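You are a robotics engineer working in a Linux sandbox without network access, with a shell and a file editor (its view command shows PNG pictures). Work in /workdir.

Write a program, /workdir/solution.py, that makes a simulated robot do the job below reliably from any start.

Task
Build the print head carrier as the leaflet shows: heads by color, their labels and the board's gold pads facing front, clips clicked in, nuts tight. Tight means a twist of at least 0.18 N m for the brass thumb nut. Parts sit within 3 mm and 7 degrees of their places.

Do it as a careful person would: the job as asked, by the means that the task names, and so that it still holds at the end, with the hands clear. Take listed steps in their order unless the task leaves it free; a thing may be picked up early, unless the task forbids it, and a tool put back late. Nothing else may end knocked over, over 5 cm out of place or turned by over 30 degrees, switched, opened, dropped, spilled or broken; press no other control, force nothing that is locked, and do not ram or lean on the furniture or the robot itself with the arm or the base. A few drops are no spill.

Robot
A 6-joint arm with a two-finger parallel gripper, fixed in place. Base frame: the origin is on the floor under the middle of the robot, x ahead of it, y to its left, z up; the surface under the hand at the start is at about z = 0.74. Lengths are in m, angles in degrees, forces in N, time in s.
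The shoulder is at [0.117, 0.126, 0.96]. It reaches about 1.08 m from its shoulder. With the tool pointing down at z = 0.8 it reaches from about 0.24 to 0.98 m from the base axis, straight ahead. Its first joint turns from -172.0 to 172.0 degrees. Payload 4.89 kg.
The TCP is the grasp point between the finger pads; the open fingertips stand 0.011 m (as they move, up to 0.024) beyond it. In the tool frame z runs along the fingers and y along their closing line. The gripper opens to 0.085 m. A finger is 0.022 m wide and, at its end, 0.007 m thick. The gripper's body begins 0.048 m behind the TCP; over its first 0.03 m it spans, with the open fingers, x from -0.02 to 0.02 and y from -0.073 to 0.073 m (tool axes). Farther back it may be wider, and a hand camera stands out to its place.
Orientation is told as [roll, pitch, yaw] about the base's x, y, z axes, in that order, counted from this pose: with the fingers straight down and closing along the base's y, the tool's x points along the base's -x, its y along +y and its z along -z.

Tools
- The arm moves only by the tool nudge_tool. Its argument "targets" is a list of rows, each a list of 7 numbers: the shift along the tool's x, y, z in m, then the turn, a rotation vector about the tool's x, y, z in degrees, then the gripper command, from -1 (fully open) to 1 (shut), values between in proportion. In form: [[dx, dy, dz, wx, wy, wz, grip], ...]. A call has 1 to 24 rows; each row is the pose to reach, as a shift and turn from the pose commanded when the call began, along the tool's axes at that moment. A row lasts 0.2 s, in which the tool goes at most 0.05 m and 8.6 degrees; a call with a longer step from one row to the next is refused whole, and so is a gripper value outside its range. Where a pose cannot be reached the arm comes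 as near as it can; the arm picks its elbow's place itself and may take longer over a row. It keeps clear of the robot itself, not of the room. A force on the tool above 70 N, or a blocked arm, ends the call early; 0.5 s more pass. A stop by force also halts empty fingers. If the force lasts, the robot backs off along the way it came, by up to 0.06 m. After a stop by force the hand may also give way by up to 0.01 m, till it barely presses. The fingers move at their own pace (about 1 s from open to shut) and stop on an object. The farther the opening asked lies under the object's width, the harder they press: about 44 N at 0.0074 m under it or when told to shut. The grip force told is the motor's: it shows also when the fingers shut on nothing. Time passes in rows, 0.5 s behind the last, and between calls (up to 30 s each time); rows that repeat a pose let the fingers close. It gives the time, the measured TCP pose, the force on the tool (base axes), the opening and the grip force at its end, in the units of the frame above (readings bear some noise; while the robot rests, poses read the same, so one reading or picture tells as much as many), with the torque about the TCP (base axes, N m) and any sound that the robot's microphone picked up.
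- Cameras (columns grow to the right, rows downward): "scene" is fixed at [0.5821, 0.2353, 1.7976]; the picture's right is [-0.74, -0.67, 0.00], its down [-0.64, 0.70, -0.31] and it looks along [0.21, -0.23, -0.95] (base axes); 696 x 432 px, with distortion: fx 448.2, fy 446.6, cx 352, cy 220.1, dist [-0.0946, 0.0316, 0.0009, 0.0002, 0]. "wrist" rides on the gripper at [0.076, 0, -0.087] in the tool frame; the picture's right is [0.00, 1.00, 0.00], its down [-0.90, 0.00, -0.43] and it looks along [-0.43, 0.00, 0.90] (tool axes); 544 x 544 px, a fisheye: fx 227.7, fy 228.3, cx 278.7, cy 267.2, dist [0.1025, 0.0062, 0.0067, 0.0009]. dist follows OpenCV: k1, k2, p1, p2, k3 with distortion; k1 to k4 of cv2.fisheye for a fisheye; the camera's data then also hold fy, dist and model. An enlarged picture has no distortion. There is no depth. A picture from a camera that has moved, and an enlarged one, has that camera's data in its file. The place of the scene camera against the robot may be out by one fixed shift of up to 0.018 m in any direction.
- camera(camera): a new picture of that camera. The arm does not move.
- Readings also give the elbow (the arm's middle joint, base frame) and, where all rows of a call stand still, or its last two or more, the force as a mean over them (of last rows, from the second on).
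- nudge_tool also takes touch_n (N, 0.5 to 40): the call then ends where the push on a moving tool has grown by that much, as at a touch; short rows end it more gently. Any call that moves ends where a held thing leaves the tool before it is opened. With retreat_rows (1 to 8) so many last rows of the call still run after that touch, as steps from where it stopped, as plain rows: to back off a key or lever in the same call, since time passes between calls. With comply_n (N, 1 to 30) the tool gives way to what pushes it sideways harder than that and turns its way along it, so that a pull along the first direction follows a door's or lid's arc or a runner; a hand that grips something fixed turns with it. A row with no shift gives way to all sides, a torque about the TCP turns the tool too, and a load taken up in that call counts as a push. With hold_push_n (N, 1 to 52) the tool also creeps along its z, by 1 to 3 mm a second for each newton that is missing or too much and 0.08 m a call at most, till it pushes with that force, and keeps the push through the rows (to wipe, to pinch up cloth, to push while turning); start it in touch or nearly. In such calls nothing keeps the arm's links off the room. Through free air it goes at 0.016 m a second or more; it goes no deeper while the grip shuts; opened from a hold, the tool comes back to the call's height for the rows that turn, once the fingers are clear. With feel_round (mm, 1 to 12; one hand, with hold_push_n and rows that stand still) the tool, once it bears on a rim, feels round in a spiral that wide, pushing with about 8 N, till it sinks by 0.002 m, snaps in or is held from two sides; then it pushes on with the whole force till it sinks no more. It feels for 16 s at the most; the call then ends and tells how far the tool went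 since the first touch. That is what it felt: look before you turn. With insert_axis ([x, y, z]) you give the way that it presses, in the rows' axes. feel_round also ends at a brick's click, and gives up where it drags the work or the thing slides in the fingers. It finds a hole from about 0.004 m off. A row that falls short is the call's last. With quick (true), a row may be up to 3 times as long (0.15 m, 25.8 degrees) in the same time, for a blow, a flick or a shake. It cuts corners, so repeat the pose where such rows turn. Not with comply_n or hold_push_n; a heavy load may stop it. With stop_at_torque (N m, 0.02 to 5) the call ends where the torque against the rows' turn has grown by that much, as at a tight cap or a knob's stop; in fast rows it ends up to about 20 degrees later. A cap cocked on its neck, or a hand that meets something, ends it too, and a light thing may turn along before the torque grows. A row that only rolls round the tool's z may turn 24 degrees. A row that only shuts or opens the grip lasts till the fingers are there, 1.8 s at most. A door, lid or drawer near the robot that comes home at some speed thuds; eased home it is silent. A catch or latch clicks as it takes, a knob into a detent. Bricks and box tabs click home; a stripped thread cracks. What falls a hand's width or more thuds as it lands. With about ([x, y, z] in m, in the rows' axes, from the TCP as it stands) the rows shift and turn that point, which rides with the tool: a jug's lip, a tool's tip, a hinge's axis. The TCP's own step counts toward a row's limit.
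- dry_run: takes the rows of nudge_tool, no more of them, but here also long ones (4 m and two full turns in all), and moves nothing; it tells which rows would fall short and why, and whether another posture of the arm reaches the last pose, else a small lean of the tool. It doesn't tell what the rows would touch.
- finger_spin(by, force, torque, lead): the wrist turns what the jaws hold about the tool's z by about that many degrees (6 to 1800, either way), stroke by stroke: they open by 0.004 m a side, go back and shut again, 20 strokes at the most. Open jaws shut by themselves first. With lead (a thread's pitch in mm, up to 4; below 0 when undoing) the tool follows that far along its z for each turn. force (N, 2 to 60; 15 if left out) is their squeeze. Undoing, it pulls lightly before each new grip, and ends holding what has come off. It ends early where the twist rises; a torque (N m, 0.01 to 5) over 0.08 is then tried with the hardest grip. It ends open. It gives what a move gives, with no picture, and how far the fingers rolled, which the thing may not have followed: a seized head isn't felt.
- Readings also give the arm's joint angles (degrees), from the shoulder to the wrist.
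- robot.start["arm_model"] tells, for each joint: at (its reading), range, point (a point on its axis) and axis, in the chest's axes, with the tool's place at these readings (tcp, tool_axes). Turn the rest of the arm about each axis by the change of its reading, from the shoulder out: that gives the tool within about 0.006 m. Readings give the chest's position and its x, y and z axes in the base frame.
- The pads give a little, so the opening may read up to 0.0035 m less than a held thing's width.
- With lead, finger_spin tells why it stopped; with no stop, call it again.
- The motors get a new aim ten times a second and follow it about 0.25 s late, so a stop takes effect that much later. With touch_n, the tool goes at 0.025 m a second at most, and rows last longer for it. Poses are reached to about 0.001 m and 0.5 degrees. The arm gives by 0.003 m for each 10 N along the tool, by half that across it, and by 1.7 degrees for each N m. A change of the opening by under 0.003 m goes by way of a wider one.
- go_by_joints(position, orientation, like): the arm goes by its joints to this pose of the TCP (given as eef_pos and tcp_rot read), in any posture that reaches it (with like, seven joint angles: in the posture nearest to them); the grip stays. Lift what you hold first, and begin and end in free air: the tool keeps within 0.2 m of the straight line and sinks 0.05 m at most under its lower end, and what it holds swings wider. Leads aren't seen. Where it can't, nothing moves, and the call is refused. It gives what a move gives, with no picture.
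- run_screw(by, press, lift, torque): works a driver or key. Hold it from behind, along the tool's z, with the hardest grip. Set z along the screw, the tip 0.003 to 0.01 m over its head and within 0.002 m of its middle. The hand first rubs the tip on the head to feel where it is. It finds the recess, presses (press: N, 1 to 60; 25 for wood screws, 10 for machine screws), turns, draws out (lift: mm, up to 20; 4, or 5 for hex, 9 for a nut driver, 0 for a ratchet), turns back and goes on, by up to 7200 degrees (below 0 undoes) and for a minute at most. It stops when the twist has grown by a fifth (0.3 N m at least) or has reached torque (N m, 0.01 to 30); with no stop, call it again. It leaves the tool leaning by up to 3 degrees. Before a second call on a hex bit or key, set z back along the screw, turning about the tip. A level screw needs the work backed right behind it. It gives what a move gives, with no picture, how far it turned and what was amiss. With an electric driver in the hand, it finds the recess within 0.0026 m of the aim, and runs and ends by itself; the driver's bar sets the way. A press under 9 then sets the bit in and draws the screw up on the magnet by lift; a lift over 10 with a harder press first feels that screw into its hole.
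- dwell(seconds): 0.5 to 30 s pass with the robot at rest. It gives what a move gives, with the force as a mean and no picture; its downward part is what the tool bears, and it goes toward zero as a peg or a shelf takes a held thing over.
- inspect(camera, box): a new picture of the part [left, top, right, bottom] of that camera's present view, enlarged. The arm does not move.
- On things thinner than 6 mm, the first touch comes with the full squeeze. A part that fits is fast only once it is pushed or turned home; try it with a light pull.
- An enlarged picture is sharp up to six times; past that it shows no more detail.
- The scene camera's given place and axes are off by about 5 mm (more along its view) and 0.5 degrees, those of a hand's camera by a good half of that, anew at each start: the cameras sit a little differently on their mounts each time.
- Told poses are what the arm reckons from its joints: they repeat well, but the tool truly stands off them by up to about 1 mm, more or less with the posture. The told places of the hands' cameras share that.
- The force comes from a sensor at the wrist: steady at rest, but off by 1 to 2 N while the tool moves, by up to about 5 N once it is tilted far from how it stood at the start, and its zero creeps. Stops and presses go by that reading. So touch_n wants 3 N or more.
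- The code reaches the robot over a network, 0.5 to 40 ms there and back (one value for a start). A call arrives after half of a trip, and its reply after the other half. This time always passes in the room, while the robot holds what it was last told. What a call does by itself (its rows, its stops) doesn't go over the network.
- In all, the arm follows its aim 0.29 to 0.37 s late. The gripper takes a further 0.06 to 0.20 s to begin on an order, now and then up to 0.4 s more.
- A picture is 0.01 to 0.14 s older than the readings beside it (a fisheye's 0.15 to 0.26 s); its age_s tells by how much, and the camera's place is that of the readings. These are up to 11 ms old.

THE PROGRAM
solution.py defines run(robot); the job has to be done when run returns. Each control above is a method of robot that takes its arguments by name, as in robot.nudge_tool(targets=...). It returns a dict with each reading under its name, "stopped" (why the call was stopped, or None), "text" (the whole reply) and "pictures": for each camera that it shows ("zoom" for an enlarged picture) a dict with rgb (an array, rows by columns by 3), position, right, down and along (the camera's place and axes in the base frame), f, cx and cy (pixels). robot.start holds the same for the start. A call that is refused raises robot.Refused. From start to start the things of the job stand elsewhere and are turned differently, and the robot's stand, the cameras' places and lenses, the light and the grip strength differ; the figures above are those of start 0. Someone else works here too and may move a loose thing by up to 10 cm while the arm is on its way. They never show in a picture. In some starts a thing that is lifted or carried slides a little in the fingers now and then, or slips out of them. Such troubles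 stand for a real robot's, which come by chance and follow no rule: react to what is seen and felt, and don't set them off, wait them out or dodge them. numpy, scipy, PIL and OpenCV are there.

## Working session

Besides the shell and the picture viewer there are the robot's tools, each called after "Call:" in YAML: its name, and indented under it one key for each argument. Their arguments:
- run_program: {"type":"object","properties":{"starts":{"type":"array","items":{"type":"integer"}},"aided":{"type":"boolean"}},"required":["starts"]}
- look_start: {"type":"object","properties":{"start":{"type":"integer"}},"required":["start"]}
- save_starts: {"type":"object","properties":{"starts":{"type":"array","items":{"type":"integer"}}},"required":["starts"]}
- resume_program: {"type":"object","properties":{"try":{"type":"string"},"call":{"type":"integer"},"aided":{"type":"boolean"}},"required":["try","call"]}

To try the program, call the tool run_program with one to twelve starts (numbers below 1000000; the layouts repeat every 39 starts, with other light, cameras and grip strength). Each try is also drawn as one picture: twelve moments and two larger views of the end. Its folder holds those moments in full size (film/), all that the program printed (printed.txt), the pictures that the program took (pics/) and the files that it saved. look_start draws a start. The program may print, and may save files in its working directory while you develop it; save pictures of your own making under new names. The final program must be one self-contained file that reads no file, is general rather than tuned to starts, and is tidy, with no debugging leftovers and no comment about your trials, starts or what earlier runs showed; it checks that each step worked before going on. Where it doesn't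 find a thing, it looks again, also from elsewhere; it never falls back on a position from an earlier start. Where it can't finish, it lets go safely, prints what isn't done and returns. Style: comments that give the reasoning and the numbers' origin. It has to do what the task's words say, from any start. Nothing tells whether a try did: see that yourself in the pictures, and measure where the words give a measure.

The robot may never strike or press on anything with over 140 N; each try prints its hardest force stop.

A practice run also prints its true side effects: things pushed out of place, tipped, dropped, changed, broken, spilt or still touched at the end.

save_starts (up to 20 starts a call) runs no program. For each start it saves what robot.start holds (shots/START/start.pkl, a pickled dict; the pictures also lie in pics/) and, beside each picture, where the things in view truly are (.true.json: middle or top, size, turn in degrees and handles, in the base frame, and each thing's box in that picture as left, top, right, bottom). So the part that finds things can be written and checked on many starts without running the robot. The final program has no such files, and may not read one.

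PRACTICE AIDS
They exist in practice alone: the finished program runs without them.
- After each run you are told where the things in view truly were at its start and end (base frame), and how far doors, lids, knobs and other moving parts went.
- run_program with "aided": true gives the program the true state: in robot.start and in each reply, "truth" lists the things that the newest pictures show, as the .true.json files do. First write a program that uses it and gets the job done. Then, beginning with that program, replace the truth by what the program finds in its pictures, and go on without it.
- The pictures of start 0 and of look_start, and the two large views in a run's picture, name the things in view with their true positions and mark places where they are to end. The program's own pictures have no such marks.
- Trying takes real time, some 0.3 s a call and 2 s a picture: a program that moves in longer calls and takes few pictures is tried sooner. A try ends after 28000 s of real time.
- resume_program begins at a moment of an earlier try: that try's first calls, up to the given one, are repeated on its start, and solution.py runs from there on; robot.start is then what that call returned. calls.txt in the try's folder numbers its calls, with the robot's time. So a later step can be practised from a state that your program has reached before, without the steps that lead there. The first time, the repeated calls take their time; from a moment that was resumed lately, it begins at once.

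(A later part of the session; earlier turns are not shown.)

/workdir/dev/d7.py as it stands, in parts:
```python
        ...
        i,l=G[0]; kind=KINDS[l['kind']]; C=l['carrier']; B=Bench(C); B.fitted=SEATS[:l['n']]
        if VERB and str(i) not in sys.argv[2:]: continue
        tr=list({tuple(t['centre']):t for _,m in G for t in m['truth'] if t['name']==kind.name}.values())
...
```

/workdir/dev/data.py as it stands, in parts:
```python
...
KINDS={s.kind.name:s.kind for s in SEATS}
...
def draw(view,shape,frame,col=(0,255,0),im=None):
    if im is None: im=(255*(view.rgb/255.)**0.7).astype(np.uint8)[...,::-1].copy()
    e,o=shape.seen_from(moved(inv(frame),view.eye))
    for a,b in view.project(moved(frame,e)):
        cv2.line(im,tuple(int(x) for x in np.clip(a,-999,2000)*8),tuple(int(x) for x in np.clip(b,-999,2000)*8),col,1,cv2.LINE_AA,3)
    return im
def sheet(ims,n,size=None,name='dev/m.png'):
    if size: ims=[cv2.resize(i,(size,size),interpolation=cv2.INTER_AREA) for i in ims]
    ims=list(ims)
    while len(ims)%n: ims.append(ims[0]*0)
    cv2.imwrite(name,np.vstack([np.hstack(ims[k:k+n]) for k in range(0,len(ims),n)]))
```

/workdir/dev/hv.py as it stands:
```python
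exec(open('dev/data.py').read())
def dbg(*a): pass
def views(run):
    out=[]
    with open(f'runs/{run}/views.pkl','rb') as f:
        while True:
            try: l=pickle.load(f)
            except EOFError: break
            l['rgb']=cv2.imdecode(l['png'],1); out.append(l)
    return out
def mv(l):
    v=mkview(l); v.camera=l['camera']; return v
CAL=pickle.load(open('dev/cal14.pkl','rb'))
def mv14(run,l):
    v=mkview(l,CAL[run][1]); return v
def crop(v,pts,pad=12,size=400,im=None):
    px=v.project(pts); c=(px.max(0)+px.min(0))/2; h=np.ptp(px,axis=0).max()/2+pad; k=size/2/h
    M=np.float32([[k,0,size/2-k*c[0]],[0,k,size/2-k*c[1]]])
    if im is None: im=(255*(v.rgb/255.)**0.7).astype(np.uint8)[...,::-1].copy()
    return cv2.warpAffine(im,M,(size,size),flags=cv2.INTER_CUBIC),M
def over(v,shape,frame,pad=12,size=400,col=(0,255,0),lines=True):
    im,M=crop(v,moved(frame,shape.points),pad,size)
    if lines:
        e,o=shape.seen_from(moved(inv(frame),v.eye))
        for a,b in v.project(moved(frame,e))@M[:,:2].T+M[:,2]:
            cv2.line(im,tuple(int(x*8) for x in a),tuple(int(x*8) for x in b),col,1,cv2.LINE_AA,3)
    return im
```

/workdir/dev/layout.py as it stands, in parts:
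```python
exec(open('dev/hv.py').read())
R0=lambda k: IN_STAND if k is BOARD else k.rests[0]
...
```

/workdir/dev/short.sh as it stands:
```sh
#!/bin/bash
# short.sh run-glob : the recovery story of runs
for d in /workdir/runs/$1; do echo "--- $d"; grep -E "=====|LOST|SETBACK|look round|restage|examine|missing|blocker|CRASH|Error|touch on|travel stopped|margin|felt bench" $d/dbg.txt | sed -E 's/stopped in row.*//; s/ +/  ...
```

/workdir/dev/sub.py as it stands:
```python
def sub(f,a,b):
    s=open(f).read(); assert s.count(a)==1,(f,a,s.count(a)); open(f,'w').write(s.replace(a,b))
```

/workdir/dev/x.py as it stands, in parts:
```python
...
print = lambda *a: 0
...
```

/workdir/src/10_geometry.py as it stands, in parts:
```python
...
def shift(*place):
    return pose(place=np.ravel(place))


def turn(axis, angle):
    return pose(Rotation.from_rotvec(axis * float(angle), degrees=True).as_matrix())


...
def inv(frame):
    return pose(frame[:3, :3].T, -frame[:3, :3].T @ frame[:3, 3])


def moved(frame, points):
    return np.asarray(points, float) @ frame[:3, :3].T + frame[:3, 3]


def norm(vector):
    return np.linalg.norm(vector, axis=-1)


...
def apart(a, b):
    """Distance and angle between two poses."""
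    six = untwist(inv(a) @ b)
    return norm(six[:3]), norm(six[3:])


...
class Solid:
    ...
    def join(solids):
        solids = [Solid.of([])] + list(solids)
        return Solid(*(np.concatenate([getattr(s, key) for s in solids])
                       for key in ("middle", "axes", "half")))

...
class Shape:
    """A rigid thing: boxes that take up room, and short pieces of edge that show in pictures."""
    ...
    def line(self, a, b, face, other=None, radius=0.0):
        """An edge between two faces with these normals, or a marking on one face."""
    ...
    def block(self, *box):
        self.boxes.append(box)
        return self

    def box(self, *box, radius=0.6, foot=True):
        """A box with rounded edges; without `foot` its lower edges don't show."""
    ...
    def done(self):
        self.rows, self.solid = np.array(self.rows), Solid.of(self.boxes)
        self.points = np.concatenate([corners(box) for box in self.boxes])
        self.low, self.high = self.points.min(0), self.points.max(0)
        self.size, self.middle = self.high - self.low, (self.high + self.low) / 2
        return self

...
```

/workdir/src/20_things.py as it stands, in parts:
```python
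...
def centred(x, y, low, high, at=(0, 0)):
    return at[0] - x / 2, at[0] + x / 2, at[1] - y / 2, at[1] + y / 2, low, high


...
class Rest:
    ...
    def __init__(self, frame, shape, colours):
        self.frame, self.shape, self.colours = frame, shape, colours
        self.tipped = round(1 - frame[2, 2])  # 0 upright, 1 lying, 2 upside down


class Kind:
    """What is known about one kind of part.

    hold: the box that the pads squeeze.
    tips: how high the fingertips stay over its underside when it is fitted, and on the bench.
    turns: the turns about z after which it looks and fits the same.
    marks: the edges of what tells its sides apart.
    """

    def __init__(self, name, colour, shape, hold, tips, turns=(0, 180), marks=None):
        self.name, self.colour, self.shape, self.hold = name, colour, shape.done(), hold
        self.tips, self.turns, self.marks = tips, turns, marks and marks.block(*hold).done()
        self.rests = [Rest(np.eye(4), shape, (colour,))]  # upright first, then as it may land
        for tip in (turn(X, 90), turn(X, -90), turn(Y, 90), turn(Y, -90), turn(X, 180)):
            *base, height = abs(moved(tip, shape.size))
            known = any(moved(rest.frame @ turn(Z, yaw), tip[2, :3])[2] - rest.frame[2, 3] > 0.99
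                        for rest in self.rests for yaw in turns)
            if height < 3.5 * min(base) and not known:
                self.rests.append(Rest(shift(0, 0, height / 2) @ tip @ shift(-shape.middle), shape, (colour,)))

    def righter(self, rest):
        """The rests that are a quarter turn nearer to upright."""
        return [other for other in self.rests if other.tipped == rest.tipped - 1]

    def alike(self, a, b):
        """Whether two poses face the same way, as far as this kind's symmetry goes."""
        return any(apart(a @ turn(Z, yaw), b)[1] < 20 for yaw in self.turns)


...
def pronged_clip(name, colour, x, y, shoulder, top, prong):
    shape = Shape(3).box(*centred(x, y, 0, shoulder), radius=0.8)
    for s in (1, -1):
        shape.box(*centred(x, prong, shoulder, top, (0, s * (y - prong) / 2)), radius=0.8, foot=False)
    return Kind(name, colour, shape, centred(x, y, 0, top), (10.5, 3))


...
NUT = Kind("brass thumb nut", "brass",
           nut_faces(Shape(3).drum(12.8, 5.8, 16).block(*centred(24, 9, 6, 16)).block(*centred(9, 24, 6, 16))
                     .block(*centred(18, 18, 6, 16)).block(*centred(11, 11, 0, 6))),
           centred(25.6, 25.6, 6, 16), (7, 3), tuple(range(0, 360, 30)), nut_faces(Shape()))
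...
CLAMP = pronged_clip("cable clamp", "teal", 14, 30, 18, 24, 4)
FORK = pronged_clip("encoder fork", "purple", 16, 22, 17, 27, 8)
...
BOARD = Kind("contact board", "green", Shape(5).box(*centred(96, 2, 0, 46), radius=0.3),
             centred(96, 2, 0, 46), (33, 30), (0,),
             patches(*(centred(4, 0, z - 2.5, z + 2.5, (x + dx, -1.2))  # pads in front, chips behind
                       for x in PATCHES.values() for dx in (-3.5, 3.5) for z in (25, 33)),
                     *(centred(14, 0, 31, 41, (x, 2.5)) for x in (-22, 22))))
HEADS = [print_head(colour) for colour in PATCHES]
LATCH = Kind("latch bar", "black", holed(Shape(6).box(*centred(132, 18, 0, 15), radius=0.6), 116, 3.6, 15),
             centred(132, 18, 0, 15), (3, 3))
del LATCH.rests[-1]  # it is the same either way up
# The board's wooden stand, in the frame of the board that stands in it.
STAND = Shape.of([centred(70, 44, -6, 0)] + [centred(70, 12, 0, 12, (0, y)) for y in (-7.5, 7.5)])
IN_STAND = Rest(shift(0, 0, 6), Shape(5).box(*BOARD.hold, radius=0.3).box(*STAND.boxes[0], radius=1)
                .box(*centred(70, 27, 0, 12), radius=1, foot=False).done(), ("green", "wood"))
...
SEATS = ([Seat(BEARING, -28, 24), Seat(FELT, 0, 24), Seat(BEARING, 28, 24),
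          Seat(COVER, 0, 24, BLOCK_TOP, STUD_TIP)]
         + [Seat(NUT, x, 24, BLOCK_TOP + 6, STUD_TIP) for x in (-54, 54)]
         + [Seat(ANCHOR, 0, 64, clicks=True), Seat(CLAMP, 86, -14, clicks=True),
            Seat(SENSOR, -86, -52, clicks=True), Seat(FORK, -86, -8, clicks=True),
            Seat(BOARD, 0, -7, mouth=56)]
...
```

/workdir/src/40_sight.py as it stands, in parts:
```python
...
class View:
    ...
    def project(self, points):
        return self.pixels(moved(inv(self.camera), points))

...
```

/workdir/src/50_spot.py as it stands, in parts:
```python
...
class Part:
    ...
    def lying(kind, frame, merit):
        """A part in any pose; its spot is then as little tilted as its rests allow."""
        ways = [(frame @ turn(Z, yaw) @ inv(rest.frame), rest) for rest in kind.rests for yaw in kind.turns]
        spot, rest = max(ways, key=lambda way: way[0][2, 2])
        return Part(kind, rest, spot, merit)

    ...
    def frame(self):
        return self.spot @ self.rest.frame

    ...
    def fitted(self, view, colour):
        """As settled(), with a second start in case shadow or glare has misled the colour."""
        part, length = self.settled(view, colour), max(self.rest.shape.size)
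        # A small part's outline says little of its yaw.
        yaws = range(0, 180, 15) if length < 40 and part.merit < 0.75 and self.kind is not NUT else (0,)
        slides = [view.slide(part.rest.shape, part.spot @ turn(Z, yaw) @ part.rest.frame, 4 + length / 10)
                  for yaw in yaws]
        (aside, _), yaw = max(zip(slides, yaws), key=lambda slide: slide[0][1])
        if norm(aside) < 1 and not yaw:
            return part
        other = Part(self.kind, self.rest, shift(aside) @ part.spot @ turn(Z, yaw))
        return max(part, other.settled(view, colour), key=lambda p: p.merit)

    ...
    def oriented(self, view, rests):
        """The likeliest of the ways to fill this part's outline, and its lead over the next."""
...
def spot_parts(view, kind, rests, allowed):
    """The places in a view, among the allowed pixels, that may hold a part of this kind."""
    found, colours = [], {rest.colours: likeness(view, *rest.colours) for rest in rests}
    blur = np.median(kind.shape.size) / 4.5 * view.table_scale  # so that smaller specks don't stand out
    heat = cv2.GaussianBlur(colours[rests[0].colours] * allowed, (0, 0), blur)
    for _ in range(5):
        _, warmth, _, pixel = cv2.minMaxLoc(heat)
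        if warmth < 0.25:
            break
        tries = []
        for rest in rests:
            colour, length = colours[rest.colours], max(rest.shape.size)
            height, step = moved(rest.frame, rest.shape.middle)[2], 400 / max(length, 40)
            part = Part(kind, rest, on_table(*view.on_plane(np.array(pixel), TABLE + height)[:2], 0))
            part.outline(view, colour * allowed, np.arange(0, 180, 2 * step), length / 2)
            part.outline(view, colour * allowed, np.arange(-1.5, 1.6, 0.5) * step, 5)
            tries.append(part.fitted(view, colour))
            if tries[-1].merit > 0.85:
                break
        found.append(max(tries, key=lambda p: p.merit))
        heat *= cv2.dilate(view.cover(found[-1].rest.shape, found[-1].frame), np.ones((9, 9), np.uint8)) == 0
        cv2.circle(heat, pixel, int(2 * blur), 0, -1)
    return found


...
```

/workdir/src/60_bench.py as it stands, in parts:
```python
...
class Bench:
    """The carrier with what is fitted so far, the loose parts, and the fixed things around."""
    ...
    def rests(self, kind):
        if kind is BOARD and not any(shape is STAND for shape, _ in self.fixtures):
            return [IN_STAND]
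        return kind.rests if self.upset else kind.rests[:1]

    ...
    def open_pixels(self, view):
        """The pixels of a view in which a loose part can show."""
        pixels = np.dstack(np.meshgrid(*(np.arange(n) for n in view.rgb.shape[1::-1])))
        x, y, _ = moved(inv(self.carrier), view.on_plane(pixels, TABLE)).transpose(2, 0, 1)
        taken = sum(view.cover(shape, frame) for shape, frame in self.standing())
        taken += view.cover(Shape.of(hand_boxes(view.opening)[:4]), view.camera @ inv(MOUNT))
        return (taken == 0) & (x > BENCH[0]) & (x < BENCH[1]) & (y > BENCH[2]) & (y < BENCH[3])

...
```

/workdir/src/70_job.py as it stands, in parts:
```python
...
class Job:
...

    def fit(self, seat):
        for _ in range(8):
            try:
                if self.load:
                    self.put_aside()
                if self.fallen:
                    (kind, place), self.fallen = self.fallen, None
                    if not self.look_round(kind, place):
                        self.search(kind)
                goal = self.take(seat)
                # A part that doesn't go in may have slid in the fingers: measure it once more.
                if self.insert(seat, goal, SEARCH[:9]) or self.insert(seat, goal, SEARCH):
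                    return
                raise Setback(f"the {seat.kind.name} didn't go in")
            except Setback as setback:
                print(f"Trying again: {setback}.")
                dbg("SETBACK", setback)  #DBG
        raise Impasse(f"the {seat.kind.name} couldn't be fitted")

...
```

```bash
cd /workdir; dev/short.sh '028*'
```

```text
--- /workdir/runs/028_start55
 96 ===== belt anchor 45.80
 108 examine belt anchor [[0.95 0 [ -0.01 1.14 -0.5 179.68 0. ]]]
 136 LOST belt anchor [ 631.51 -188.86 892.91] 
 140 SETBACK the belt anchor slipped out of the fingers
 165 examine belt anchor [[0.93 0 [ -0.31 1. -0.5 179.37 180. ]]]
 175 examine belt anchor [[0.94 0 [ -0.78 1.14 -0.5 -179.61 180. ]]]
 178 restage 8.27 26.00 [ 668.52 -184.58 756. ] 2 1 [-0.57 0. -0.82]
 253 examine belt anchor [[0.78 1 [ -0.09 1.08 0. -45.85 90. ]]]
 253 restage 8.15 26.00 [ 679.02 -184.57 740. ] 1 0 [-0.57 -0. -0.82]
 326 examine belt anchor [[0.94 0 [-0.09 2.12 -0.5 -1.1 0. ]]]
 391 ===== cable clamp 258.60
 400 examine cable clamp [[0.95 0 [-0.6 0.85 0. -0.13 0. ]]]
 440 LOST cable clamp [ 624.21 -184.61 892.72] snapthud
 444 SETBACK the cable clamp slipped out of the fingers
 464 examine cable clamp [[0.86 1 [ -0.54 0.83 0. -179.75 90. ]]]
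 464 restage 10.70 44.00 [ 643.98 -149.6 740. ] 1 0 [-0.57 0. -0.82]
 535 examine cable clamp [[0.95 0 [ 0.15 1.37 0. -0.08 0. ]]]
 605 ===== line sensor 389.10
 614 examine line sensor [[0.87 0 [-0.53 0.77 -0.25 0.28 0. ]]]
 651 LOST line sensor [ 643.43 -128.71 897.27] snap
 653 SETBACK the line sensor slipped out of the fingers
 700 examine line sensor [[0.68 1 [ 0.25 4.28 0. 179.85 90. ]]]
 712 examine line sensor [[0.67 1 [ 0.97 4.04 0. 178.83 90. ]]]
 712 restage 13.70 28.00 [608.87 -44.64 740. ] 1 0 [-0.57 0. -0.82]
 773 examine line sensor [[0.87 0 [ 0.15 0.92 -0.25 -178.86 0. ]]]
 830 ===== encoder fork 541.60
 841 examine encoder fork [[0.85 0 [ -0.5 0.81 0.5 -179.03 0. ]]]
 881 LOST encoder fork [ 637.32 -176.3 893.99] snapthud
 885 SETBACK the encoder fork slipped out of the fingers
 907 examine encoder fork [[0.87 2 [ -0.43 1.18 0.5 0. 180. ]]]
 920 examine encoder fork [[0.85 2 [ -0.18 0.8 0.5 0.08 180. ]]]
 930 examine encoder fork [[0.80 2 [ -0.25 0.27 0.5 -0.14 180. ]]]
 939 examine encoder fork [[0.86 2 [ -0.65 0.63 0.5 0.46 180. ]]]
 949 examine encoder fork [[0.84 2 [ -1.09 0.06 0.5 1.04 180. ]]]
 952 restage 9.86 36.00 [ 622.52 -184.63 748. ] 2 1 [-0.57 0. -0.82]
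1016 examine encoder fork []
1036 examine encoder fork [[0.62 1 [ -0.99 0.31 0. -179.85 90. ]]]
1051 examine encoder fork []
1074 examine encoder fork [[0.63 1 [ -0.94 0.3 0. -179.78 90. ]]]
1075 restage 9.44 36.00 [ 609.02 -184.64 740. ] 1 0 [-0.57 0. -0.82]
1144 examine encoder fork [[0.95 0 [ -0.43 0.71 0.5 179.26 0. ]]]
1216 ===== black print head 783.00
1221 examine black print head [[0.92 0 [-0.11 1.16 0. -1.02 0. ]]]
1258 LOST black print head [625.12 -18.72 928.53] snapthud
1262 SETBACK the black print head slipped out of the fingers
1330 look round black print head 0.58 False 0 1.00 [ 0.04 22.5 21.18 -173.2 90. ]
1363 examine black print head [[0.86 1 [ -0.01 1.19 0. -171.54 90. ]]]
1374 examine black print head [[0.77 1 [ 0.07 1.06 0. -171.64 90. ]]]
1374 restage 8.39 58.00 [ 609.02 -184.64 740. ] 1 0 [-0.57 0. -0.82]
1433 examine black print head [[0.87 0 [0.16 1.53 0. 0.67 0. ]]]
1477 ===== magenta print head 972.20
1485 examine magenta print head [[0.96 0 [ -0.41 0.38 0. 179.75 0. ]]]
1532 LOST magenta print head [ 630.93 -127.32 927.54] snap
1534 SETBACK the magenta print head slipped out of the fingers
1556 examine magenta print head [[0.75 1 [ -0.12 0.86 0. -179.67 90. ]]]
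1557 restage 10.53 34.00 [ 643.94 -114.6 740. ] 1 0 [-0.57 0. -0.82]
1589 travel stopped None [493.13 -97.63 904.34]
1594 SETBACK the arm was stopped on its way
1640 examine magenta print head [[0.76 1 [-1.03 0.61 0. 0.31 90. ]]]
1641 restage 10.51 34.00 [608.9 -79.64 740. ] 1 0 [-0.57 0. -0.82]
1695 examine magenta print head [[0.94 0 [-0.16 0.79 0. 0.43 0. ]]]
1742 ===== latch bar 1161.80
1752 examine latch bar [[0.97 0 [ -0.23 1.19 0.5 179.95 0. ]]]
1753 restage 9.82 32.00 [608.83 -9.64 740. ] 0 0 [ 0. 0.14 -0.99]
1815 examine latch bar [[0.98 0 [0.36 1.16 0.5 0.39 0. ]]]
1848 LOST latch bar [630.13 -0.13 888.44] snap
1850 SETBACK the latch bar slipped out of the fingers
1868 examine latch bar [[0.80 1 [-0.81 0.68 0. -0.3 90. ]]]
1883 examine latch bar [[0.88 1 [-0.93 0.83 0. -0.22 90. ]]]
1896 examine latch bar [[0.87 1 [-0.66 0.24 0. -0.3 90. ]]]
1908 examine latch bar [[0.81 1 [-1.06 0.31 0. -0.36 90. ]]]
1918 examine latch bar [[0.87 1 [-0.12 1.17 0. -0.21 90. ]]]
1931 examine latch bar [[0.87 1 [-2.05 1.02 0. -0.43 90. ]]]
1943 examine latch bar [[0.86 1 [-1.63 0.16 0. -0.3 90. ]]]
1954 examine latch bar [[0.60 1 [-0.52 0.25 0. -0.33 90. ]]]
1962 examine latch bar [[0.52 1 [-1.39 0.26 0. -0.24 90. ]]]
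1971 examine latch bar [[0.87 1 [-0.74 0.73 0. -0.24 90. ]]]
1971 oriented [[1 0.87 0.00] [1 0.87 0.00]]
--- /workdir/runs/028_start56
 95 ===== belt anchor 44.90
 108 examine belt anchor [[0.95 0 [-0.74 0.31 -0.5 0.01 0. ]]]
 138 LOST belt anchor [ 810.1 -149.96 893.71] 
 141 SETBACK the belt anchor slipped out of the fingers
 169 examine belt anchor [[0.91 0 [-0.68 0.23 -0.5 -0.45 0. ]]]
 234 ===== cable clamp 151.40
 244 examine cable clamp [[0.96 0 [-0.83 -0.61 0. -0.46 0. ]]]
 291 LOST cable clamp [574.11 273.03 892.92] snap
 293 SETBACK the cable clamp slipped out of the fingers
 346 look round cable clamp 0.86 True 1 0.98 [ -0.43 -1. -1.12 178.8 99. ]
 348 restage 5.57 44.00 [578.56 262.03 747. ] 1 1 [-0.32 0.11 -0.94]
 416 examine cable clamp []
 438 examine cable clamp []
 488 examine cable clamp []
 517 examine cable clamp []
 543 examine cable clamp []
 569 examine cable clamp []
 612 examine cable clamp []
 640 examine cable clamp [[0.78 1 [ 0.23 -0.35 0. 179.56 90. ]]]
 640 restage 10.70 44.00 [578.53 250.03 740. ] 1 0 [-0.57 -0. -0.82]
 694 examine cable clamp [[0.97 0 [-1.06 -0.73 0. -0.26 0. ]]]
 759 ===== line sensor 459.30
 770 examine line sensor [[0.88 0 [ 0.34 -0.52 -0.25 -91.18 0. ]]]
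 797 LOST line sensor [ 703.79 -248.59 896.86] snap
 799 SETBACK the line sensor slipped out of the fingers
 816 examine line sensor [[0.87 1 [ -0.69 1.11 0. 179.87 90. ]]]
 826 examine line sensor [[0.86 1 [ -1.09 0.43 0. -178.97 90. ]]]
 827 restage 7.00 28.00 [ 801.43 -135.46 747. ] 1 1 [-0.17 0. -0.98]
 884 examine line sensor [[0.86 1 [ 2.99 -0.07 0. 0.29 90. ]]]
 896 examine line sensor [[0.73 1 [ 2.53 0.16 0. -0.14 90. ]]]
 896 restage 13.70 28.00 [507.83 -64.81 740. ] 1 0 [-0.57 0. -0.82]
 959 examine line sensor [[0.86 0 [ -0.87 -0.35 -0.25 178.14 0. ]]]
 996 LOST line sensor [541.38 273.32 893.16] snapthud
1001 SETBACK the line sensor slipped out of the fingers
1016 examine line sensor [[0.76 1 [-1.62 -3.04 0. 0.18 90. ]]]
1016 restage 13.70 28.00 [508.85 390.19 740. ] 1 0 [-0.57 0. -0.82]
1071 examine line sensor [[0.86 0 [ -0.84 0.09 -0.25 -92.03 0. ]]]
1126 ===== encoder fork 709.30
1131 examine encoder fork [[0.93 0 [-0.86 -0.18 0.5 0.52 0. ]]]
1169 LOST encoder fork [557.49 143.02 892.66] snap
1173 SETBACK the encoder fork slipped out of the fingers
1194 examine encoder fork []
1213 examine encoder fork [[0.64 1 [-0.76 -0.16 0. -0.47 90. ]]]
1224 examine encoder fork [[0.62 1 [-0.25 0.41 0. -0.35 90. ]]]
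1225 restage 9.44 36.00 [508.46 215.19 740. ] 1 0 [-0.57 -0. -0.82]
1297 examine encoder fork [[0.96 0 [-0.37 0.64 0.5 -0.46 0. ]]]
1357 ===== black print head 851.40
1364 examine black print head [[0.91 0 [ -1.12 -0.37 0. 179.6 0. ]]]
1400 LOST black print head [771.5 -60.48 928.26] snapthud
1402 SETBACK the black print head slipped out of the fingers
1454 examine black print head [[0.78 1 [ -0.3 -0.51 0. -59.67 90. ]]]
1462 examine black print head [[0.86 1 [ -0.77 -0.22 0. -59.88 90. ]]]
1462 restage 8.39 58.00 [752.83 -65.36 740. ] 1 0 [ 0.57 0. -0.82]
1469 touch on way to grasp 
1471 SETBACK something was in the way of the black print head
1479 examine black print head [[0.76 1 [ -0.96 -0.04 0. 108.21 90. ]]]
1480 restage 13.39 58.00 [717.83 -65.28 740. ] 1 0 [-0.57 -0. -0.82]
1549 examine black print head [[0.94 0 [ -0.88 0.44 0. 179.8 0. ]]]
1572 LOST black print head [717.8 -64.38 926.85] snapthud
1574 SETBACK the black print head slipped out of the fingers
1601 examine black print head [[0.79 1 [ 0.03 0.09 0. -179.97 90. ]]]
1621 examine black print head [[0.81 1 [ -0.12 0.18 0. -179.8 90. ]]]
1623 restage 3.51 34.00 [720.83 -65.28 762. ] 1 1 [ 0. 0. -1.]
1685 examine black print head [[0.71 1 [ -0.73 0.43 0. -179.99 90. ]]]
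1686 restage 10.51 34.00 [752.83 -65.36 740. ] 1 0 [ 0.57 0. -0.82]
1705 travel stopped 
1706 LOST black print head [703.3 -65.27 910.65] snapthudthud
1707 SETBACK the black print head slipped out of the fingers
1747 examine black print head [[0.75 1 [ -1.19 -0.31 0. 179.54 90. ]]]
1748 restage 10.51 34.00 [752.83 -65.36 740. ] 1 0 [ 0.57 0. -0.82]
1783 travel stopped 
1784 LOST black print head [690.61 -67.37 910.25] snapthudthudthud
1787 SETBACK the black print head slipped out of the fingers
1812 examine black print head [[0.82 1 [ -0.75 0.22 0. 179.8 90. ]]]
1813 restage 10.51 34.00 [752.83 -65.36 740. ] 1 0 [ 0.57 0. -0.82]
1843 travel stopped 
1845 LOST black print head [698.61 -68.37 910.85] snapthudthudthudthud
1849 SETBACK the black print head slipped out of the fingers
1875 examine black print head [[0.84 1 [-0.45 0.28 0. 3.81 90. ]]]
1891 examine black print head [[0.65 1 [ 0.06 0.24 0. 3.87 90. ]]]
1909 examine black print head [[0.83 1 [-0.55 -0.41 0. 3.92 90. ]]]
1924 examine black print head [[0.78 1 [-0.31 -0.11 0. 4.1 90. ]]]
1924 restage 8.39 58.00 [752.83 -65.36 740. ] 1 0 [ 0.57 0. -0.82]
1967 examine black print head [[0.86 0 [-0.9 0.75 0. -0.19 0. ]]]
1999 travel stopped 
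2001 LOST black print head [602.12 198.83 929.75] snapthudthudthudthudthud
2004 SETBACK the black print head slipped out of the fingers
2076 look round black print head 0.00 False 0 1.00 [-521. -204. -762. 123. 90.]
2179 survey missing []
2213 examine black print head [[0.77 1 [ -0.91 0.61 0. 179.38 90. ]]]
2213 restage 10.51 34.00 [508.46 215.19 740. ] 1 0 [-0.57 0. -0.82]
2269 examine black print head [[0.93 0 [ -1.3 -0.93 0. -179.82 0. ]]]
2339 ===== magenta print head 1509.60
2348 examine magenta print head [[0.91 0 [ -1.36 -0.25 0. -179.46 0. ]]]
2369 LOST magenta print head [777.31 -57.66 928.05] snap
2370 SETBACK the magenta print head slipped out of the fingers
2386 examine magenta print head [[0.86 1 [ 0.11 -0.45 0. -174.81 90. ]]]
2394 examine magenta print head [[0.86 1 [ -0.48 -0.25 0. -174.96 90. ]]]
2397 restage 1.01 58.00 [752.9 -33.36 750. ] 1 1 [ 0. 0. -1.]
2445 examine magenta print head [[0.83 1 [-0.46 0.51 0. 85.66 90. ]]]
2456 examine magenta print head [[0.85 1 [ 0.25 0.83 0. 85.94 90. ]]]
2456 restage 8.39 58.00 [752.83 -65.36 740. ] 1 0 [ 0.57 0. -0.82]
2502 examine magenta print head [[0.97 0 [-0.78 0.41 0. 0.18 0. ]]]
2566 ===== latch bar 1704.60
2572 examine latch bar [[0.98 0 [-0.89 -0.69 0.5 -0.07 0. ]]]
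2609 LOST latch bar [808.3 -61.46 888.55] snap
2612 SETBACK the latch bar slipped out of the fingers
2627 examine latch bar [[0.83 1 [-0.69 -0.76 0. -0.36 90. ]]]
2639 examine latch bar [[0.88 1 [-1. -0.11 0. -0.15 90. ]]]
2648 examine latch bar [[0.88 1 [-0.4 -0.1 0. -0.34 90. ]]]
2656 examine latch bar [[0.82 1 [-0.14 -0.73 0. -0.25 90. ]]]
2667 examine latch bar [[0.75 1 [-0.32 2.6 0. -0.45 90. ]]]
2678 examine latch bar [[0.88 1 [-0.91 -0.65 0. -0.28 90. ]]]
2691 examine latch bar [[0.83 1 [ 0.02 0.13 0. -0.33 90. ]]]
2702 examine latch bar [[0.84 1 [ 0.27 -0.76 0. -0.2 90. ]]]
2713 examine latch bar [[0.82 1 [-0.75 -1.04 0. -0.29 90. ]]]
2727 examine latch bar [[0.75 1 [-0.02 -0.44 0. -0.35 90. ]]]
2727 oriented [[1 0.75 0.00] [1 0.75 0.00]]
```

```bash
cd /workdir
awk '$1>=1462 && $1<=1472 || $1>=1685 && $1<=1707 || $1>=1747 && $1<=1785' runs/028_start56/dbg.txt | cut -c1-210; grep -n -i "left the tool" runs/028_start56/calls.txt | cut -c1-200; head -c 600 runs/028_start56/calls.txt
```

```text
1462 examine black print head [[0.86 1 [ -0.77 -0.22 0. -59.88 90. ]]]
1462 oriented [[1 0.86 0.20] [1 0.86 0.51] [1 0.86 -0.02] [1 0.86 -0.04]]
1462 restage 8.39 58.00 [752.83 -65.36 740. ] 1 0 [ 0.57 0. -0.82]
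1469 touch on way to grasp stopped in row 11: the force on the tool changed by as much as was asked; the commanded pose now lies on the row's line, as far along as the tool got [ 0.9 -0.13 14.95]
1471 SETBACK something was in the way of the black print head
1685 examine black print head [[0.71 1 [ -0.73 0.43 0. -179.99 90. ]]]
1685 oriented [[1 0.71 -0.34] [1 0.71 -0.20] [1 0.71 -0.40] [1 0.71 0.20]]
1686 restage 10.51 34.00 [752.83 -65.36 740. ] 1 0 [ 0.57 0. -0.82]
1698 gripped 20.00 19.80 39.50 [0.28 0.09 0.06 0.17 0. 0.18] [ 0.1 1.8 -0.7]
1699  pic 93 A
1699 in hand A [-0.36 0.09 0.08 0.04 -0.01 0.05] 1.00
1705 travel stopped stopped in row 12: the held thing left the tool; the commanded pose is now the measured one [703.2 -65.37 910.75]
1706 LOST black print head [703.3 -65.27 910.65] snapthudthud
1707 SETBACK the black print head slipped out of the fingers
1747 examine black print head [[0.75 1 [ -1.19 -0.31 0. 179.54 90. ]]]
1747 oriented [[1 0.75 -0.39] [1 0.75 -0.37] [1 0.75 -0.40] [1 0.75 0.11]]
1748 restage 10.51 34.00 [752.83 -65.36 740. ] 1 0 [ 0.57 0. -0.82]
1769 gripped 20.00 19.80 39.50 [ 0.16 0.07 -0.14 0.08 -0.1 0.03] [ 0. 2. -0.6]
1770  pic 97 A
1770 in hand A [-0.69 0.08 -0.04 0.03 0.02 0.08] 1.00
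1783 travel stopped stopped in row 16: the held thing left the tool; the commanded pose is now the measured one [690.61 -67.77 910.25]
1784 LOST black print head [690.61 -67.37 910.25] snapthudthudthud
1 3.3 s nudge_tool
2 3.3 s inspect
3 5.9 s nudge_tool
4 5.9 s inspect
5 8.8 s nudge_tool
6 8.8 s inspect
7 11.7 s nudge_tool
8 11.7 s inspect
9 16.4 s nudge_tool
10 16.4 s inspect
11 19.3 s nudge_tool
12 19.3 s inspect
13 22.2 s nudge_tool
14 22.2 s inspect
15 28.8 s nudge_tool
16 28.8 s inspect
17 30.9 s nudge_tool
18 30.9 s inspect
19 33.2 s nudge_tool
20 33.2 s inspect
21 35.4 s nudge_tool
22 35.4 s inspect
23 37.3 s nudge_tool
24 37.3 s inspect
25 39.2 s nudge_tool
26 39.2 s inspect
27 41.1 s nudge_tool
28 41.1 s inspect
29 43.0 s nudge_tool
30 43.0 s inspect
31 44.9 s nudge_tool
32 44.9 s
```

```bash
cd /workdir; cat > dev/n5.py <<'E'
exec(open('dev/hv.py').read())
L=views(sys.argv[1]); ims=[]
for k in map(int,sys.argv[2].split(',')):
    l=L[k]; im=(255*(l['rgb']/255.)**0.7).astype(np.uint8)[...,::-1]
    h,w=im.shape[:2]; c=int(min(h,w)*float(sys.argv[3])/2)
    im=cv2.resize(im[h//2-c:h//2+c,w//2-c:w//2+c],(380,380),interpolation=cv2.INTER_CUBIC); cv2.putText(im,f"{k} {l['tag']}",(5,20),0,0.6,(0,0,255),2); ims.append(im)
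sheet(ims,4)
E
awk '$1>=346 && $1<=641' runs/028_start56/dbg.txt | grep -E "pic|set down|gripped" | cut -c1-120; awk '$1>=1190 && $1<=1225' runs/028_start56/dbg.txt | grep -E "pic" | cut -c1-120
```

```text
 374 gripped 30.00 30.10 40.10 [-0.33 -0.02 0.48 0.05 0.06 -0.14] [ 1.4 -0.5 0.7]
 404 set down [-0.17 0.11 -2.12 0.13 -0.2 0.17] [1. 0.5 0.8] stopped in row 4: the force on the tool changed by as much 
 412  pic 29 look cable clamp
 433  pic 30 look cable clamp
 457  pic 31 round
 472  pic 32 round
 483  pic 33 look cable clamp
 508  pic 34 look cable clamp
 538  pic 35 look cable clamp
 564  pic 36 look cable clamp
 592  pic 37 round
 607  pic 38 look cable clamp
 636  pic 39 look cable clamp
1190  pic 68 look encoder fork
1210  pic 69 look encoder fork
1221  pic 70 look encoder fork
```

```bash
cd /workdir; cat > dev/n6.py <<'E'
exec(open('dev/hv.py').read())
L=views('028_start56'); ims=[]
for k,kind in ((29,CLAMP),(30,CLAMP),(33,CLAMP),(39,CLAMP),(68,FORK),(69,FORK)):
    v=mv(L[k]); p=max(spot_parts(v,kind,kind.rests,np.ones(v.rgb.shape[:2],bool)),key=lambda p:p.merit)
    print(k,p.rest.tipped,round(p.merit,2)); ims.append(over(v,p.rest.shape,p.frame,size=380))
for k in (93,97):
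    l=L[k]; v=mv(l); ims.append(cv2.resize(draw(v,HEADS[0].shape,v.camera@inv(l['mount'])@l['held']),(380,380)))
sheet(ims,4)
E
python3 dev/n6.py
```

```text
29 2 0.48
30 1 0.44
33 1 0.45
39 1 0.78
68 1 0.5
69 1 0.64
```

View /workdir/dev/m.png

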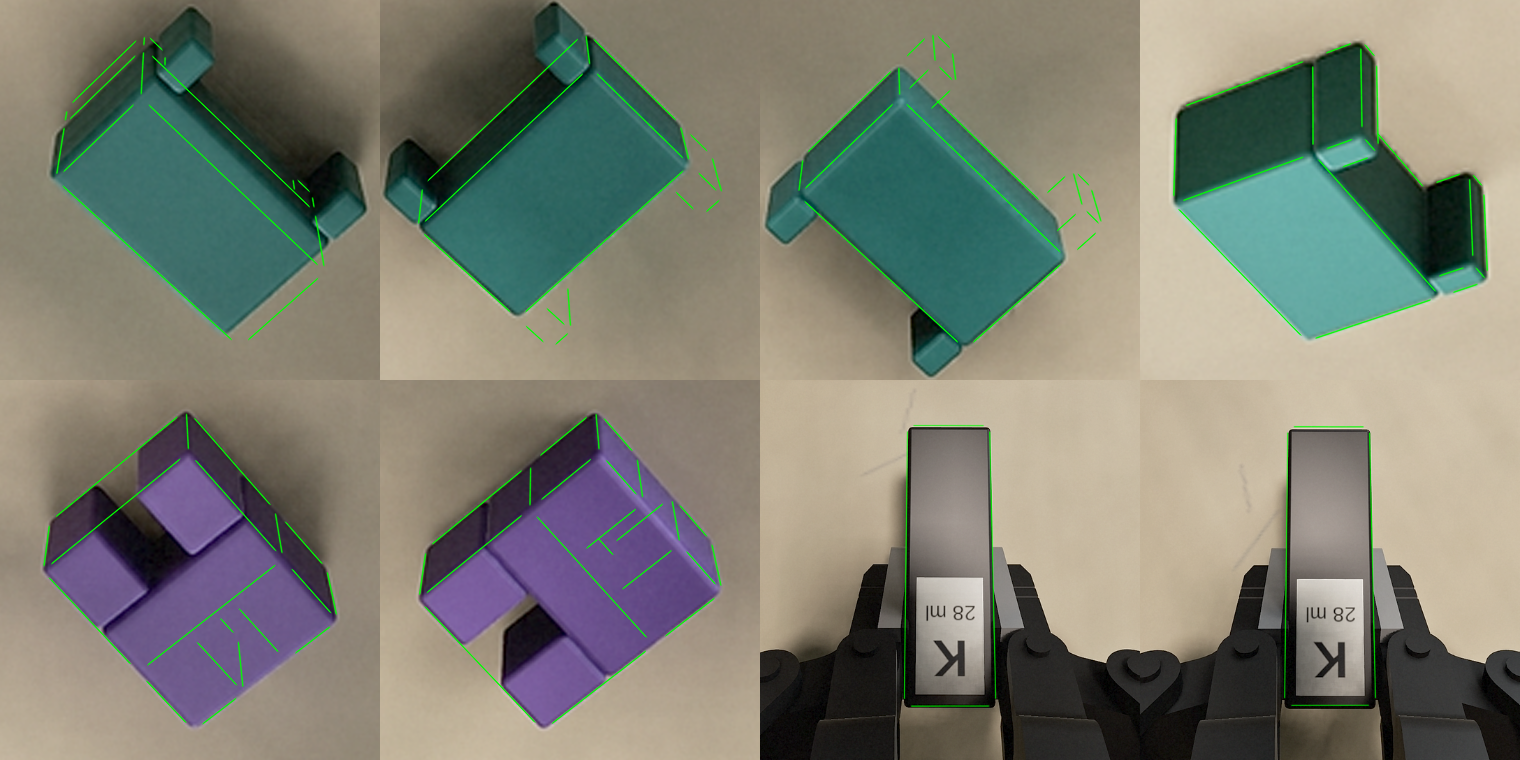

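```bash
cd /workdir; for d in runs/014* runs/01[5-9]* runs/02[01]*; do l=$(grep -E "LOST" $d/dbg.txt 2>/dev/null | sed -E 's/ +/ /g; s/\.[0-9]+//g; s/LOST //' | cut -c1-50 | tr '\n' ';'); [ -n "$l" ] && echo "$(basename $d): $l"; done; echo; awk '$1>=1540 && $1<=1575 || $1>=1812 && $1<=1846 || $1>=1966 && $1<=2002' runs/028_start56/dbg.txt | grep -v -E "pic|bias" | cut -c1-170
```

```text
014_start12:  302 rod bearing [709 48 892] thud;
014_start4:  929 belt anchor [856 -37 893] thud;
014_start6:  158 rod bearing [739 -54 894] ; 438 brass thumb nut [625 131 889] thud;1418 cyan print head [ 678 -156 927 ] snap;1477 cyan print head [605 37 927 ] snapthud;
014_start9: 1241 yellow print head [824 -54 927] snapthud;
021_start13:  400 brass thumb nut [757 256 887] thud; 440 brass thumb nut [771 509 888] thudthud;1051 belt anchor [665 17 893] thud;
021_start14: 1138 black print head [775 269 928] thud;
021_start17:  346 bearing cover [551 351 889] thud;1087 contact board [570 222 924] snapthud;
021_start18:  307 rod bearing [833 86 892] ;
021_start4:  277 rod bearing [590 375 892 ] thud;

1549 examine black print head [[0.94 0 [ -0.88 0.44 0. 179.8 0. ]]]
1549 oriented [[0 0.94 -0.01] [0 0.94 0.60] [2 0.85 0.19] [2 0.85 0.31]]
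1549 direct 1.14 58.00
1562 gripped 44.00 44.20 38.70 [ 0.42 -0.22 0.31 -0.2 0.3 -0.2 ] [ 0.8 1. -0.1]
1564 in hand A [-0.43 0.33 0.4 0.19 0.08 0.09] 1.00
1572 LOST black print head [717.8 -64.38 926.85] snapthud
1574 SETBACK the black print head slipped out of the fingers
1812 examine black print head [[0.82 1 [ -0.75 0.22 0. 179.8 90. ]]]
1813 oriented [[1 0.82 -0.33] [1 0.82 -0.14] [1 0.82 -0.38] [1 0.82 0.42]]
1813 restage 10.51 34.00 [752.83 -65.36 740. ] 1 0 [ 0.57 0. -0.82]
1832 gripped 20.00 19.80 39.70 [-0.28 -0.42 -0.57 0.12 0.3 -0.16] [ 0. 1.6 -0.7]
1833 in hand A [-0.5 0.15 0.02 0.06 -0. 0.08] 1.00
1843 travel stopped stopped in row 14: the held thing left the tool; the commanded pose is now the measured one [698.11 -68.97 910.35]
1845 LOST black print head [698.61 -68.37 910.85] snapthudthudthudthud
1967 examine black print head [[0.86 0 [-0.9 0.75 0. -0.19 0. ]]]
1967 oriented [[0 0.86 0.60] [0 0.86 0.03] [2 0.78 0.37] [2 0.78 0.13]]
1967 direct 1.14 58.00
1979 gripped 44.00 44.20 38.70 [-0.68 -0.19 -0.38 -0.1 0.1 0.21] [0.8 1.4 2.6]
1981 in hand A [-0.3 0.14 0.22 0.1 -0.04 -0.02] 1.00
1999 travel stopped stopped in row 15: the held thing left the tool; the commanded pose is now the measured one [602.22 198.93 929.75]
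2001 LOST black print head [602.12 198.83 929.75] snapthudthudthudthudthud
```

```bash
cd /workdir; python3 - <<'E'
exec(open('dev/sub.py').read())
sub('src/20_things.py','''    marks: the edges of what tells its sides apart.
    """

    def __init__(self, name, colour, shape, hold, tips, turns=(0, 180), marks=None):
        self.name, self.colour, self.shape, self.hold = name, colour, shape.done(), hold
        self.tips, self.turns, self.marks = tips, turns, marks and marks.block(*hold).done()
''','''    marks: the edges of what tells its sides apart.
    flips: the turns about x after which it is the same.
    """

    def __init__(self, name, colour, shape, hold, tips, turns=(0, 180), marks=None, flips=(0,)):
        self.name, self.colour, self.shape, self.hold = name, colour, shape.done(), hold
        self.tips, self.turns, self.marks = tips, turns, marks and marks.block(*hold).done()
        self.symmetries = [shift(shape.middle) @ turn(Z, yaw) @ turn(X, flip) @ shift(-shape.middle)
                           for yaw in turns for flip in flips]
''')
sub('src/20_things.py','''            known = any(moved(rest.frame @ turn(Z, yaw), tip[2, :3])[2] - rest.frame[2, 3] > 0.99
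                        for rest in self.rests for yaw in turns)
''','''            known = any((rest.frame @ same)[2, :3] @ tip[2, :3] > 0.99
                        for rest in self.rests for same in self.symmetries)
''')
sub('src/20_things.py','''any(apart(a @ turn(Z, yaw), b)[1] < 20 for yaw in self.turns)''','''any(apart(a @ same, b)[1] < 20 for same in self.symmetries)''')
sub('src/20_things.py','''             centred(132, 18, 0, 15), (3, 3))
del LATCH.rests[-1]  # it is the same either way up
''','''             centred(132, 18, 0, 15), (3, 3), flips=(0, 180))
''')
sub('src/20_things.py','''        self.tipped = round(1 - frame[2, 2])  # 0 upright, 1 lying, 2 upside down
''','''        self.tipped = round(1 - frame[2, 2])  # 0 upright, 1 lying, 2 upside down
        self.period = 360 if self.tipped == 1 else 180  # the yaw after which its outline repeats
''')
sub('src/50_spot.py','''[(frame @ turn(Z, yaw) @ inv(rest.frame), rest) for rest in kind.rests for yaw in kind.turns]''','''[(frame @ same @ inv(rest.frame), rest) for rest in kind.rests for same in kind.symmetries]''')
sub('src/50_spot.py','''        yaws = range(0, 180, 15) if length < 40 and part.merit < 0.75 and self.kind is not NUT else (0,)
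''','''        unsure = length < 40 and part.merit < 0.75 and (self.kind is not NUT or self.rest.tipped == 1)
        yaws = range(0, self.rest.period, 15) if unsure else (0,)
''')
sub('src/50_spot.py','''np.arange(0, 180, 2 * step), length / 2)''','''np.arange(0, rest.period, 2 * step), length / 2)''')
sub('src/70_job.py','''    def fit(self, seat):
        for _ in range(8):''','''    def fit(self, seat):
        for _ in range(15):''')
E
python3 dev/n6.py; python3 - <<'E'
exec(open('/workdir/dev/load.py').read())
for s in dict.fromkeys(s.kind for s in SEATS): print(s.name,[r.tipped for r in s.rests],end='; ')
E
cat > dev/n7.py <<'E'
# replay all close-ups of stress runs with every rest allowed
exec(open('dev/hv.py').read())
for run in sys.argv[1:]:
    L=views(run); car=next(l['carrier'] for l in L if 'carrier' in l); B=Bench(car); out={}
    for i,l in enumerate(L):
        if not l['tag'].startswith('look'): continue
        k=KINDS[l['tag'][5:]]; v=mv(l); rests=k.rests+([IN_STAND] if k is BOARD else [])
        c=[p for p in spot_parts(v,k,rests,B.open_pixels(v)) if norm(v.project(p.middle)-272)<150]
        if not c: out.setdefault(k.name,[]).append(f'{i}:none'); continue
        p=max(c,key=lambda p:p.merit); q,lead=p.oriented(v,rests)
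        out.setdefault(k.name,[]).append(f'{i}:t{q.rest.tipped} {p.merit:.2f}/{lead:.2f}')
    for k,o in out.items(): print(run,k,' | '.join(o),flush=True)
E
(python3 dev/n7.py 028_start55 > /tmp/a0 2>&1 & python3 dev/n7.py 028_start56 > /tmp/a1 2>&1; wait); cat /tmp/a0 /tmp/a1
```

```text
29 1 0.81
30 1 0.86
33 1 0.85
39 1 0.78
68 1 0.86
69 1 0.87
rod bearing [0, 1, 1, 2]; oil felt [0, 1, 1, 2]; bearing cover [0, 1, 2]; brass thumb nut [0, 1, 2]; belt anchor [0, 1, 1, 2]; cable clamp [0, 1, 1, 2]; line sensor [0, 1, 2]; encoder fork [0, 1, 1, 2]; contact board [0, 1, 1]; black print head [0, 1, 1, 1, 1, 2]; cyan print head [0, 1, 1, 1, 1, 2]; magenta print head [0, 1, 1, 1, 1, 2]; yellow print head [0, 1, 1, 1, 1, 2]; latch bar [0, 1]; 028_start55 belt anchor 15:t0 0.95/0.47 | 18:t2 0.93/0.21 | 19:t2 0.94/0.21 | 21:t1 0.78/0.58 | 23:t0 0.94/0.57
028_start55 cable clamp 28:t0 0.95/0.55 | 31:t1 0.86/0.58 | 33:t0 0.95/0.70
028_start55 line sensor 38:t0 0.87/0.35 | 43:t1 0.68/0.20 | 44:t1 0.78/0.21 | 46:t0 0.87/0.50
028_start55 encoder fork 51:t0 0.85/0.46 | 54:t2 0.87/0.09 | 55:t2 0.85/0.06 | 56:t2 0.80/0.01 | 57:t2 0.86/0.07 | 58:t2 0.84/0.05 | 60:t1 0.84/0.30 | 61:t1 0.87/0.25 | 62:t1 0.83/0.31 | 63:t1 0.86/0.23 | 65:t0 0.95/0.48
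028_start55 black print head 70:t0 0.92/0.56 | 77:t1 0.86/0.24 | 78:t1 0.77/0.16 | 80:t0 0.87/0.60
028_start55 magenta print head 85:t0 0.96/0.40 | 88:t1 0.75/0.81 | 90:t1 0.76/0.72 | 92:t0 0.94/0.45
028_start55 latch bar 97:t0 0.97/1.97 | 99:t0 0.98/1.98 | 102:t1 0.80/1.75 | 103:t1 0.88/1.83 | 104:t1 0.87/1.82 | 105:t1 0.81/1.76 | 106:t1 0.87/1.82 | 107:t1 0.87/1.82 | 108:t1 0.86/1.81 | 109:t1 0.60/1.55 | 110:t1 0.52/1.47 | 111:t1 0.87/1.82
028_start56 belt anchor 15:t0 0.95/0.49 | 18:t0 0.91/0.52
028_start56 cable clamp 23:t0 0.96/0.59 | 29:t1 0.81/0.48 | 30:t1 0.86/0.55 | 33:t1 0.85/0.44 | 34:t1 0.87/0.48 | 35:t1 0.84/0.53 | 36:t1 0.85/0.44 | 38:t1 0.83/0.54 | 39:t1 0.78/0.48 | 41:t0 0.97/0.71
028_start56 line sensor 46:t0 0.88/0.55 | 49:t1 0.87/0.31 | 50:t1 0.86/0.40 | 52:t1 0.86/0.02 | 53:t1 0.73/0.40 | 55:t0 0.86/0.62 | 58:t1 0.76/0.36 | 60:t0 0.86/0.59
028_start56 encoder fork 65:t0 0.93/0.45 | 68:t1 0.86/0.35 | 69:t1 0.87/0.23 | 70:t1 0.87/0.25 | 72:t0 0.96/0.48
028_start56 black print head 77:t0 0.91/0.52 | 82:t1 0.78/0.33 | 83:t1 0.86/0.31 | 84:none | 86:t0 0.94/0.48 | 89:t1 0.79/0.28 | 90:t1 0.81/0.51 | 92:t1 0.71/0.40 | 96:t1 0.75/0.48 | 99:t1 0.82/0.56 | 102:t1 0.84/0.31 | 103:t1 0.65/0.31 | 104:t1 0.83/0.26 | 105:t1 0.78/0.14 | 107:t0 0.86/0.42 | 122:t1 0.77/0.50 | 124:t0 0.93/0.50
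028_start56 magenta print head 129:t0 0.91/0.38 | 132:t1 0.86/0.21 | 133:t1 0.86/0.24 | 135:t1 0.83/0.24 | 136:t1 0.85/0.24 | 138:t0 0.97/0.39
028_start56 latch bar 143:t0 0.98/1.98 | 146:t1 0.83/1.78 | 147:t1 0.88/1.83 | 148:t1 0.88/1.83 | 149:t1 0.82/1.77 | 150:t1 0.75/1.63 | 151:t1 0.88/1.83 | 152:t1 0.83/1.78 | 153:t1 0.84/1.79 | 154:t1 0.82/1.77 | 155:t1 0.75/1.70
```

```bash
cd /workdir; python3 - <<'E'
exec(open('dev/sub.py').read())
sub('src/20_things.py','''    shape = Shape(3).box(*centred(x, y, 0, shoulder), radius=0.8)
    for s in (1, -1):
        shape.box(*centred(x, prong, shoulder, top, (0, s * (y - prong) / 2)), radius=0.8, foot=False)
    return Kind(name, colour, shape, centred(x, y, 0, top), (10.5, 3))
''','''    """A block with two prongs on top; their inner edges tell its top from its underside."""
    shape, marks = Shape(3).box(*centred(x, y, 0, shoulder), radius=0.8), Shape()
    for s in (1, -1):
        shape.box(*centred(x, prong, shoulder, top, (0, s * (y - prong) / 2)), radius=0.8, foot=False)
        marks.line(*((t * x / 2, s * (y / 2 - prong), top) for t in (1, -1)), Z, -s * Y, 0.8)
    return Kind(name, colour, shape, centred(x, y, 0, top), (10.5, 3), marks=marks)
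''')
s=open('dev/n7.py').read().replace("        k=KINDS[l['tag'][5:]];","        if not any(w in l['tag'] for w in sys.argv[1].split(',')): continue\n        k=KINDS[l['tag'][5:]];").replace("sys.argv[1:]","sys.argv[2:]")
open('dev/n7.py','w').write(s)
E
(python3 dev/n7.py fork,clamp,nut 028_start55 028_start56 $(cd runs; ls -d 021_start1[0-4]) > /tmp/a0 2>&1 & python3 dev/n7.py fork,clamp,nut $(cd runs; ls -d 021_start1[5-9] 021_start4*) > /tmp/a1 2>&1; wait); cat /tmp/a0 /tmp/a1 | sed 's/^0.._start//'
```

```text
55 cable clamp 28:t0 0.95/1.15 | 31:t1 0.86/1.03 | 33:t0 0.95/1.30
55 encoder fork 51:t0 0.85/1.06 | 54:t2 0.87/0.49 | 55:t2 0.85/0.46 | 56:t2 0.80/0.41 | 57:t2 0.86/0.47 | 58:t2 0.84/0.45 | 60:t1 0.84/0.66 | 61:t1 0.87/0.64 | 62:t1 0.83/0.91 | 63:t1 0.86/0.63 | 65:t0 0.95/1.08
56 cable clamp 23:t0 0.96/1.19 | 29:t1 0.81/1.08 | 30:t1 0.86/1.01 | 33:t1 0.85/0.75 | 34:t1 0.87/0.72 | 35:t1 0.84/0.93 | 36:t1 0.85/0.84 | 38:t1 0.83/1.11 | 39:t1 0.78/1.08 | 41:t0 0.97/1.31
56 encoder fork 65:t0 0.93/1.05 | 68:t1 0.86/0.83 | 69:t1 0.87/0.40 | 70:t1 0.87/0.58 | 72:t0 0.96/1.08
10 brass thumb nut 35:t0 0.92/1.51 | 40:t0 0.91/1.42 | 42:t0 0.47/1.26 | 43:t0 0.85/1.49
10 cable clamp 53:t0 0.96/1.26
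10 encoder fork 63:t0 0.93/1.07
13 brass thumb nut 35:t0 0.88/1.40 | 37:t0 0.83/1.17 | 38:t0 0.83/1.29 | 40:none | 45:none | 55:t0 0.90/1.43
13 cable clamp 68:t0 0.94/1.27
13 encoder fork 78:t0 0.94/1.08
14 brass thumb nut 35:t0 0.91/1.56 | 40:t0 0.91/1.35 | 42:t0 0.78/1.54 | 43:t0 0.82/1.37
14 cable clamp 53:t0 0.96/1.29
14 encoder fork 63:t0 0.94/1.08
15 brass thumb nut 35:t0 0.67/1.23 | 40:t0 0.91/1.42
15 cable clamp 52:t0 0.91/1.20
15 encoder fork 62:t0 0.95/1.09
16 brass thumb nut 36:t0 0.92/1.46 | 41:t0 0.92/1.39 | 43:t0 0.83/1.35 | 44:t0 0.78/1.24
16 cable clamp 72:t0 0.94/1.30
16 encoder fork 82:t0 0.96/0.99
17 brass thumb nut 38:t0 0.87/1.19 | 43:t0 0.90/1.30 | 44:t0 0.85/1.49
17 cable clamp 54:t0 0.96/1.31
17 encoder fork 65:t0 0.92/1.06
4 brass thumb nut 37:t0 0.91/1.36 | 38:none | 43:t0 0.92/1.25
4 cable clamp 53:t0 0.91/1.16
4 encoder fork 63:t0 0.97/1.09
```

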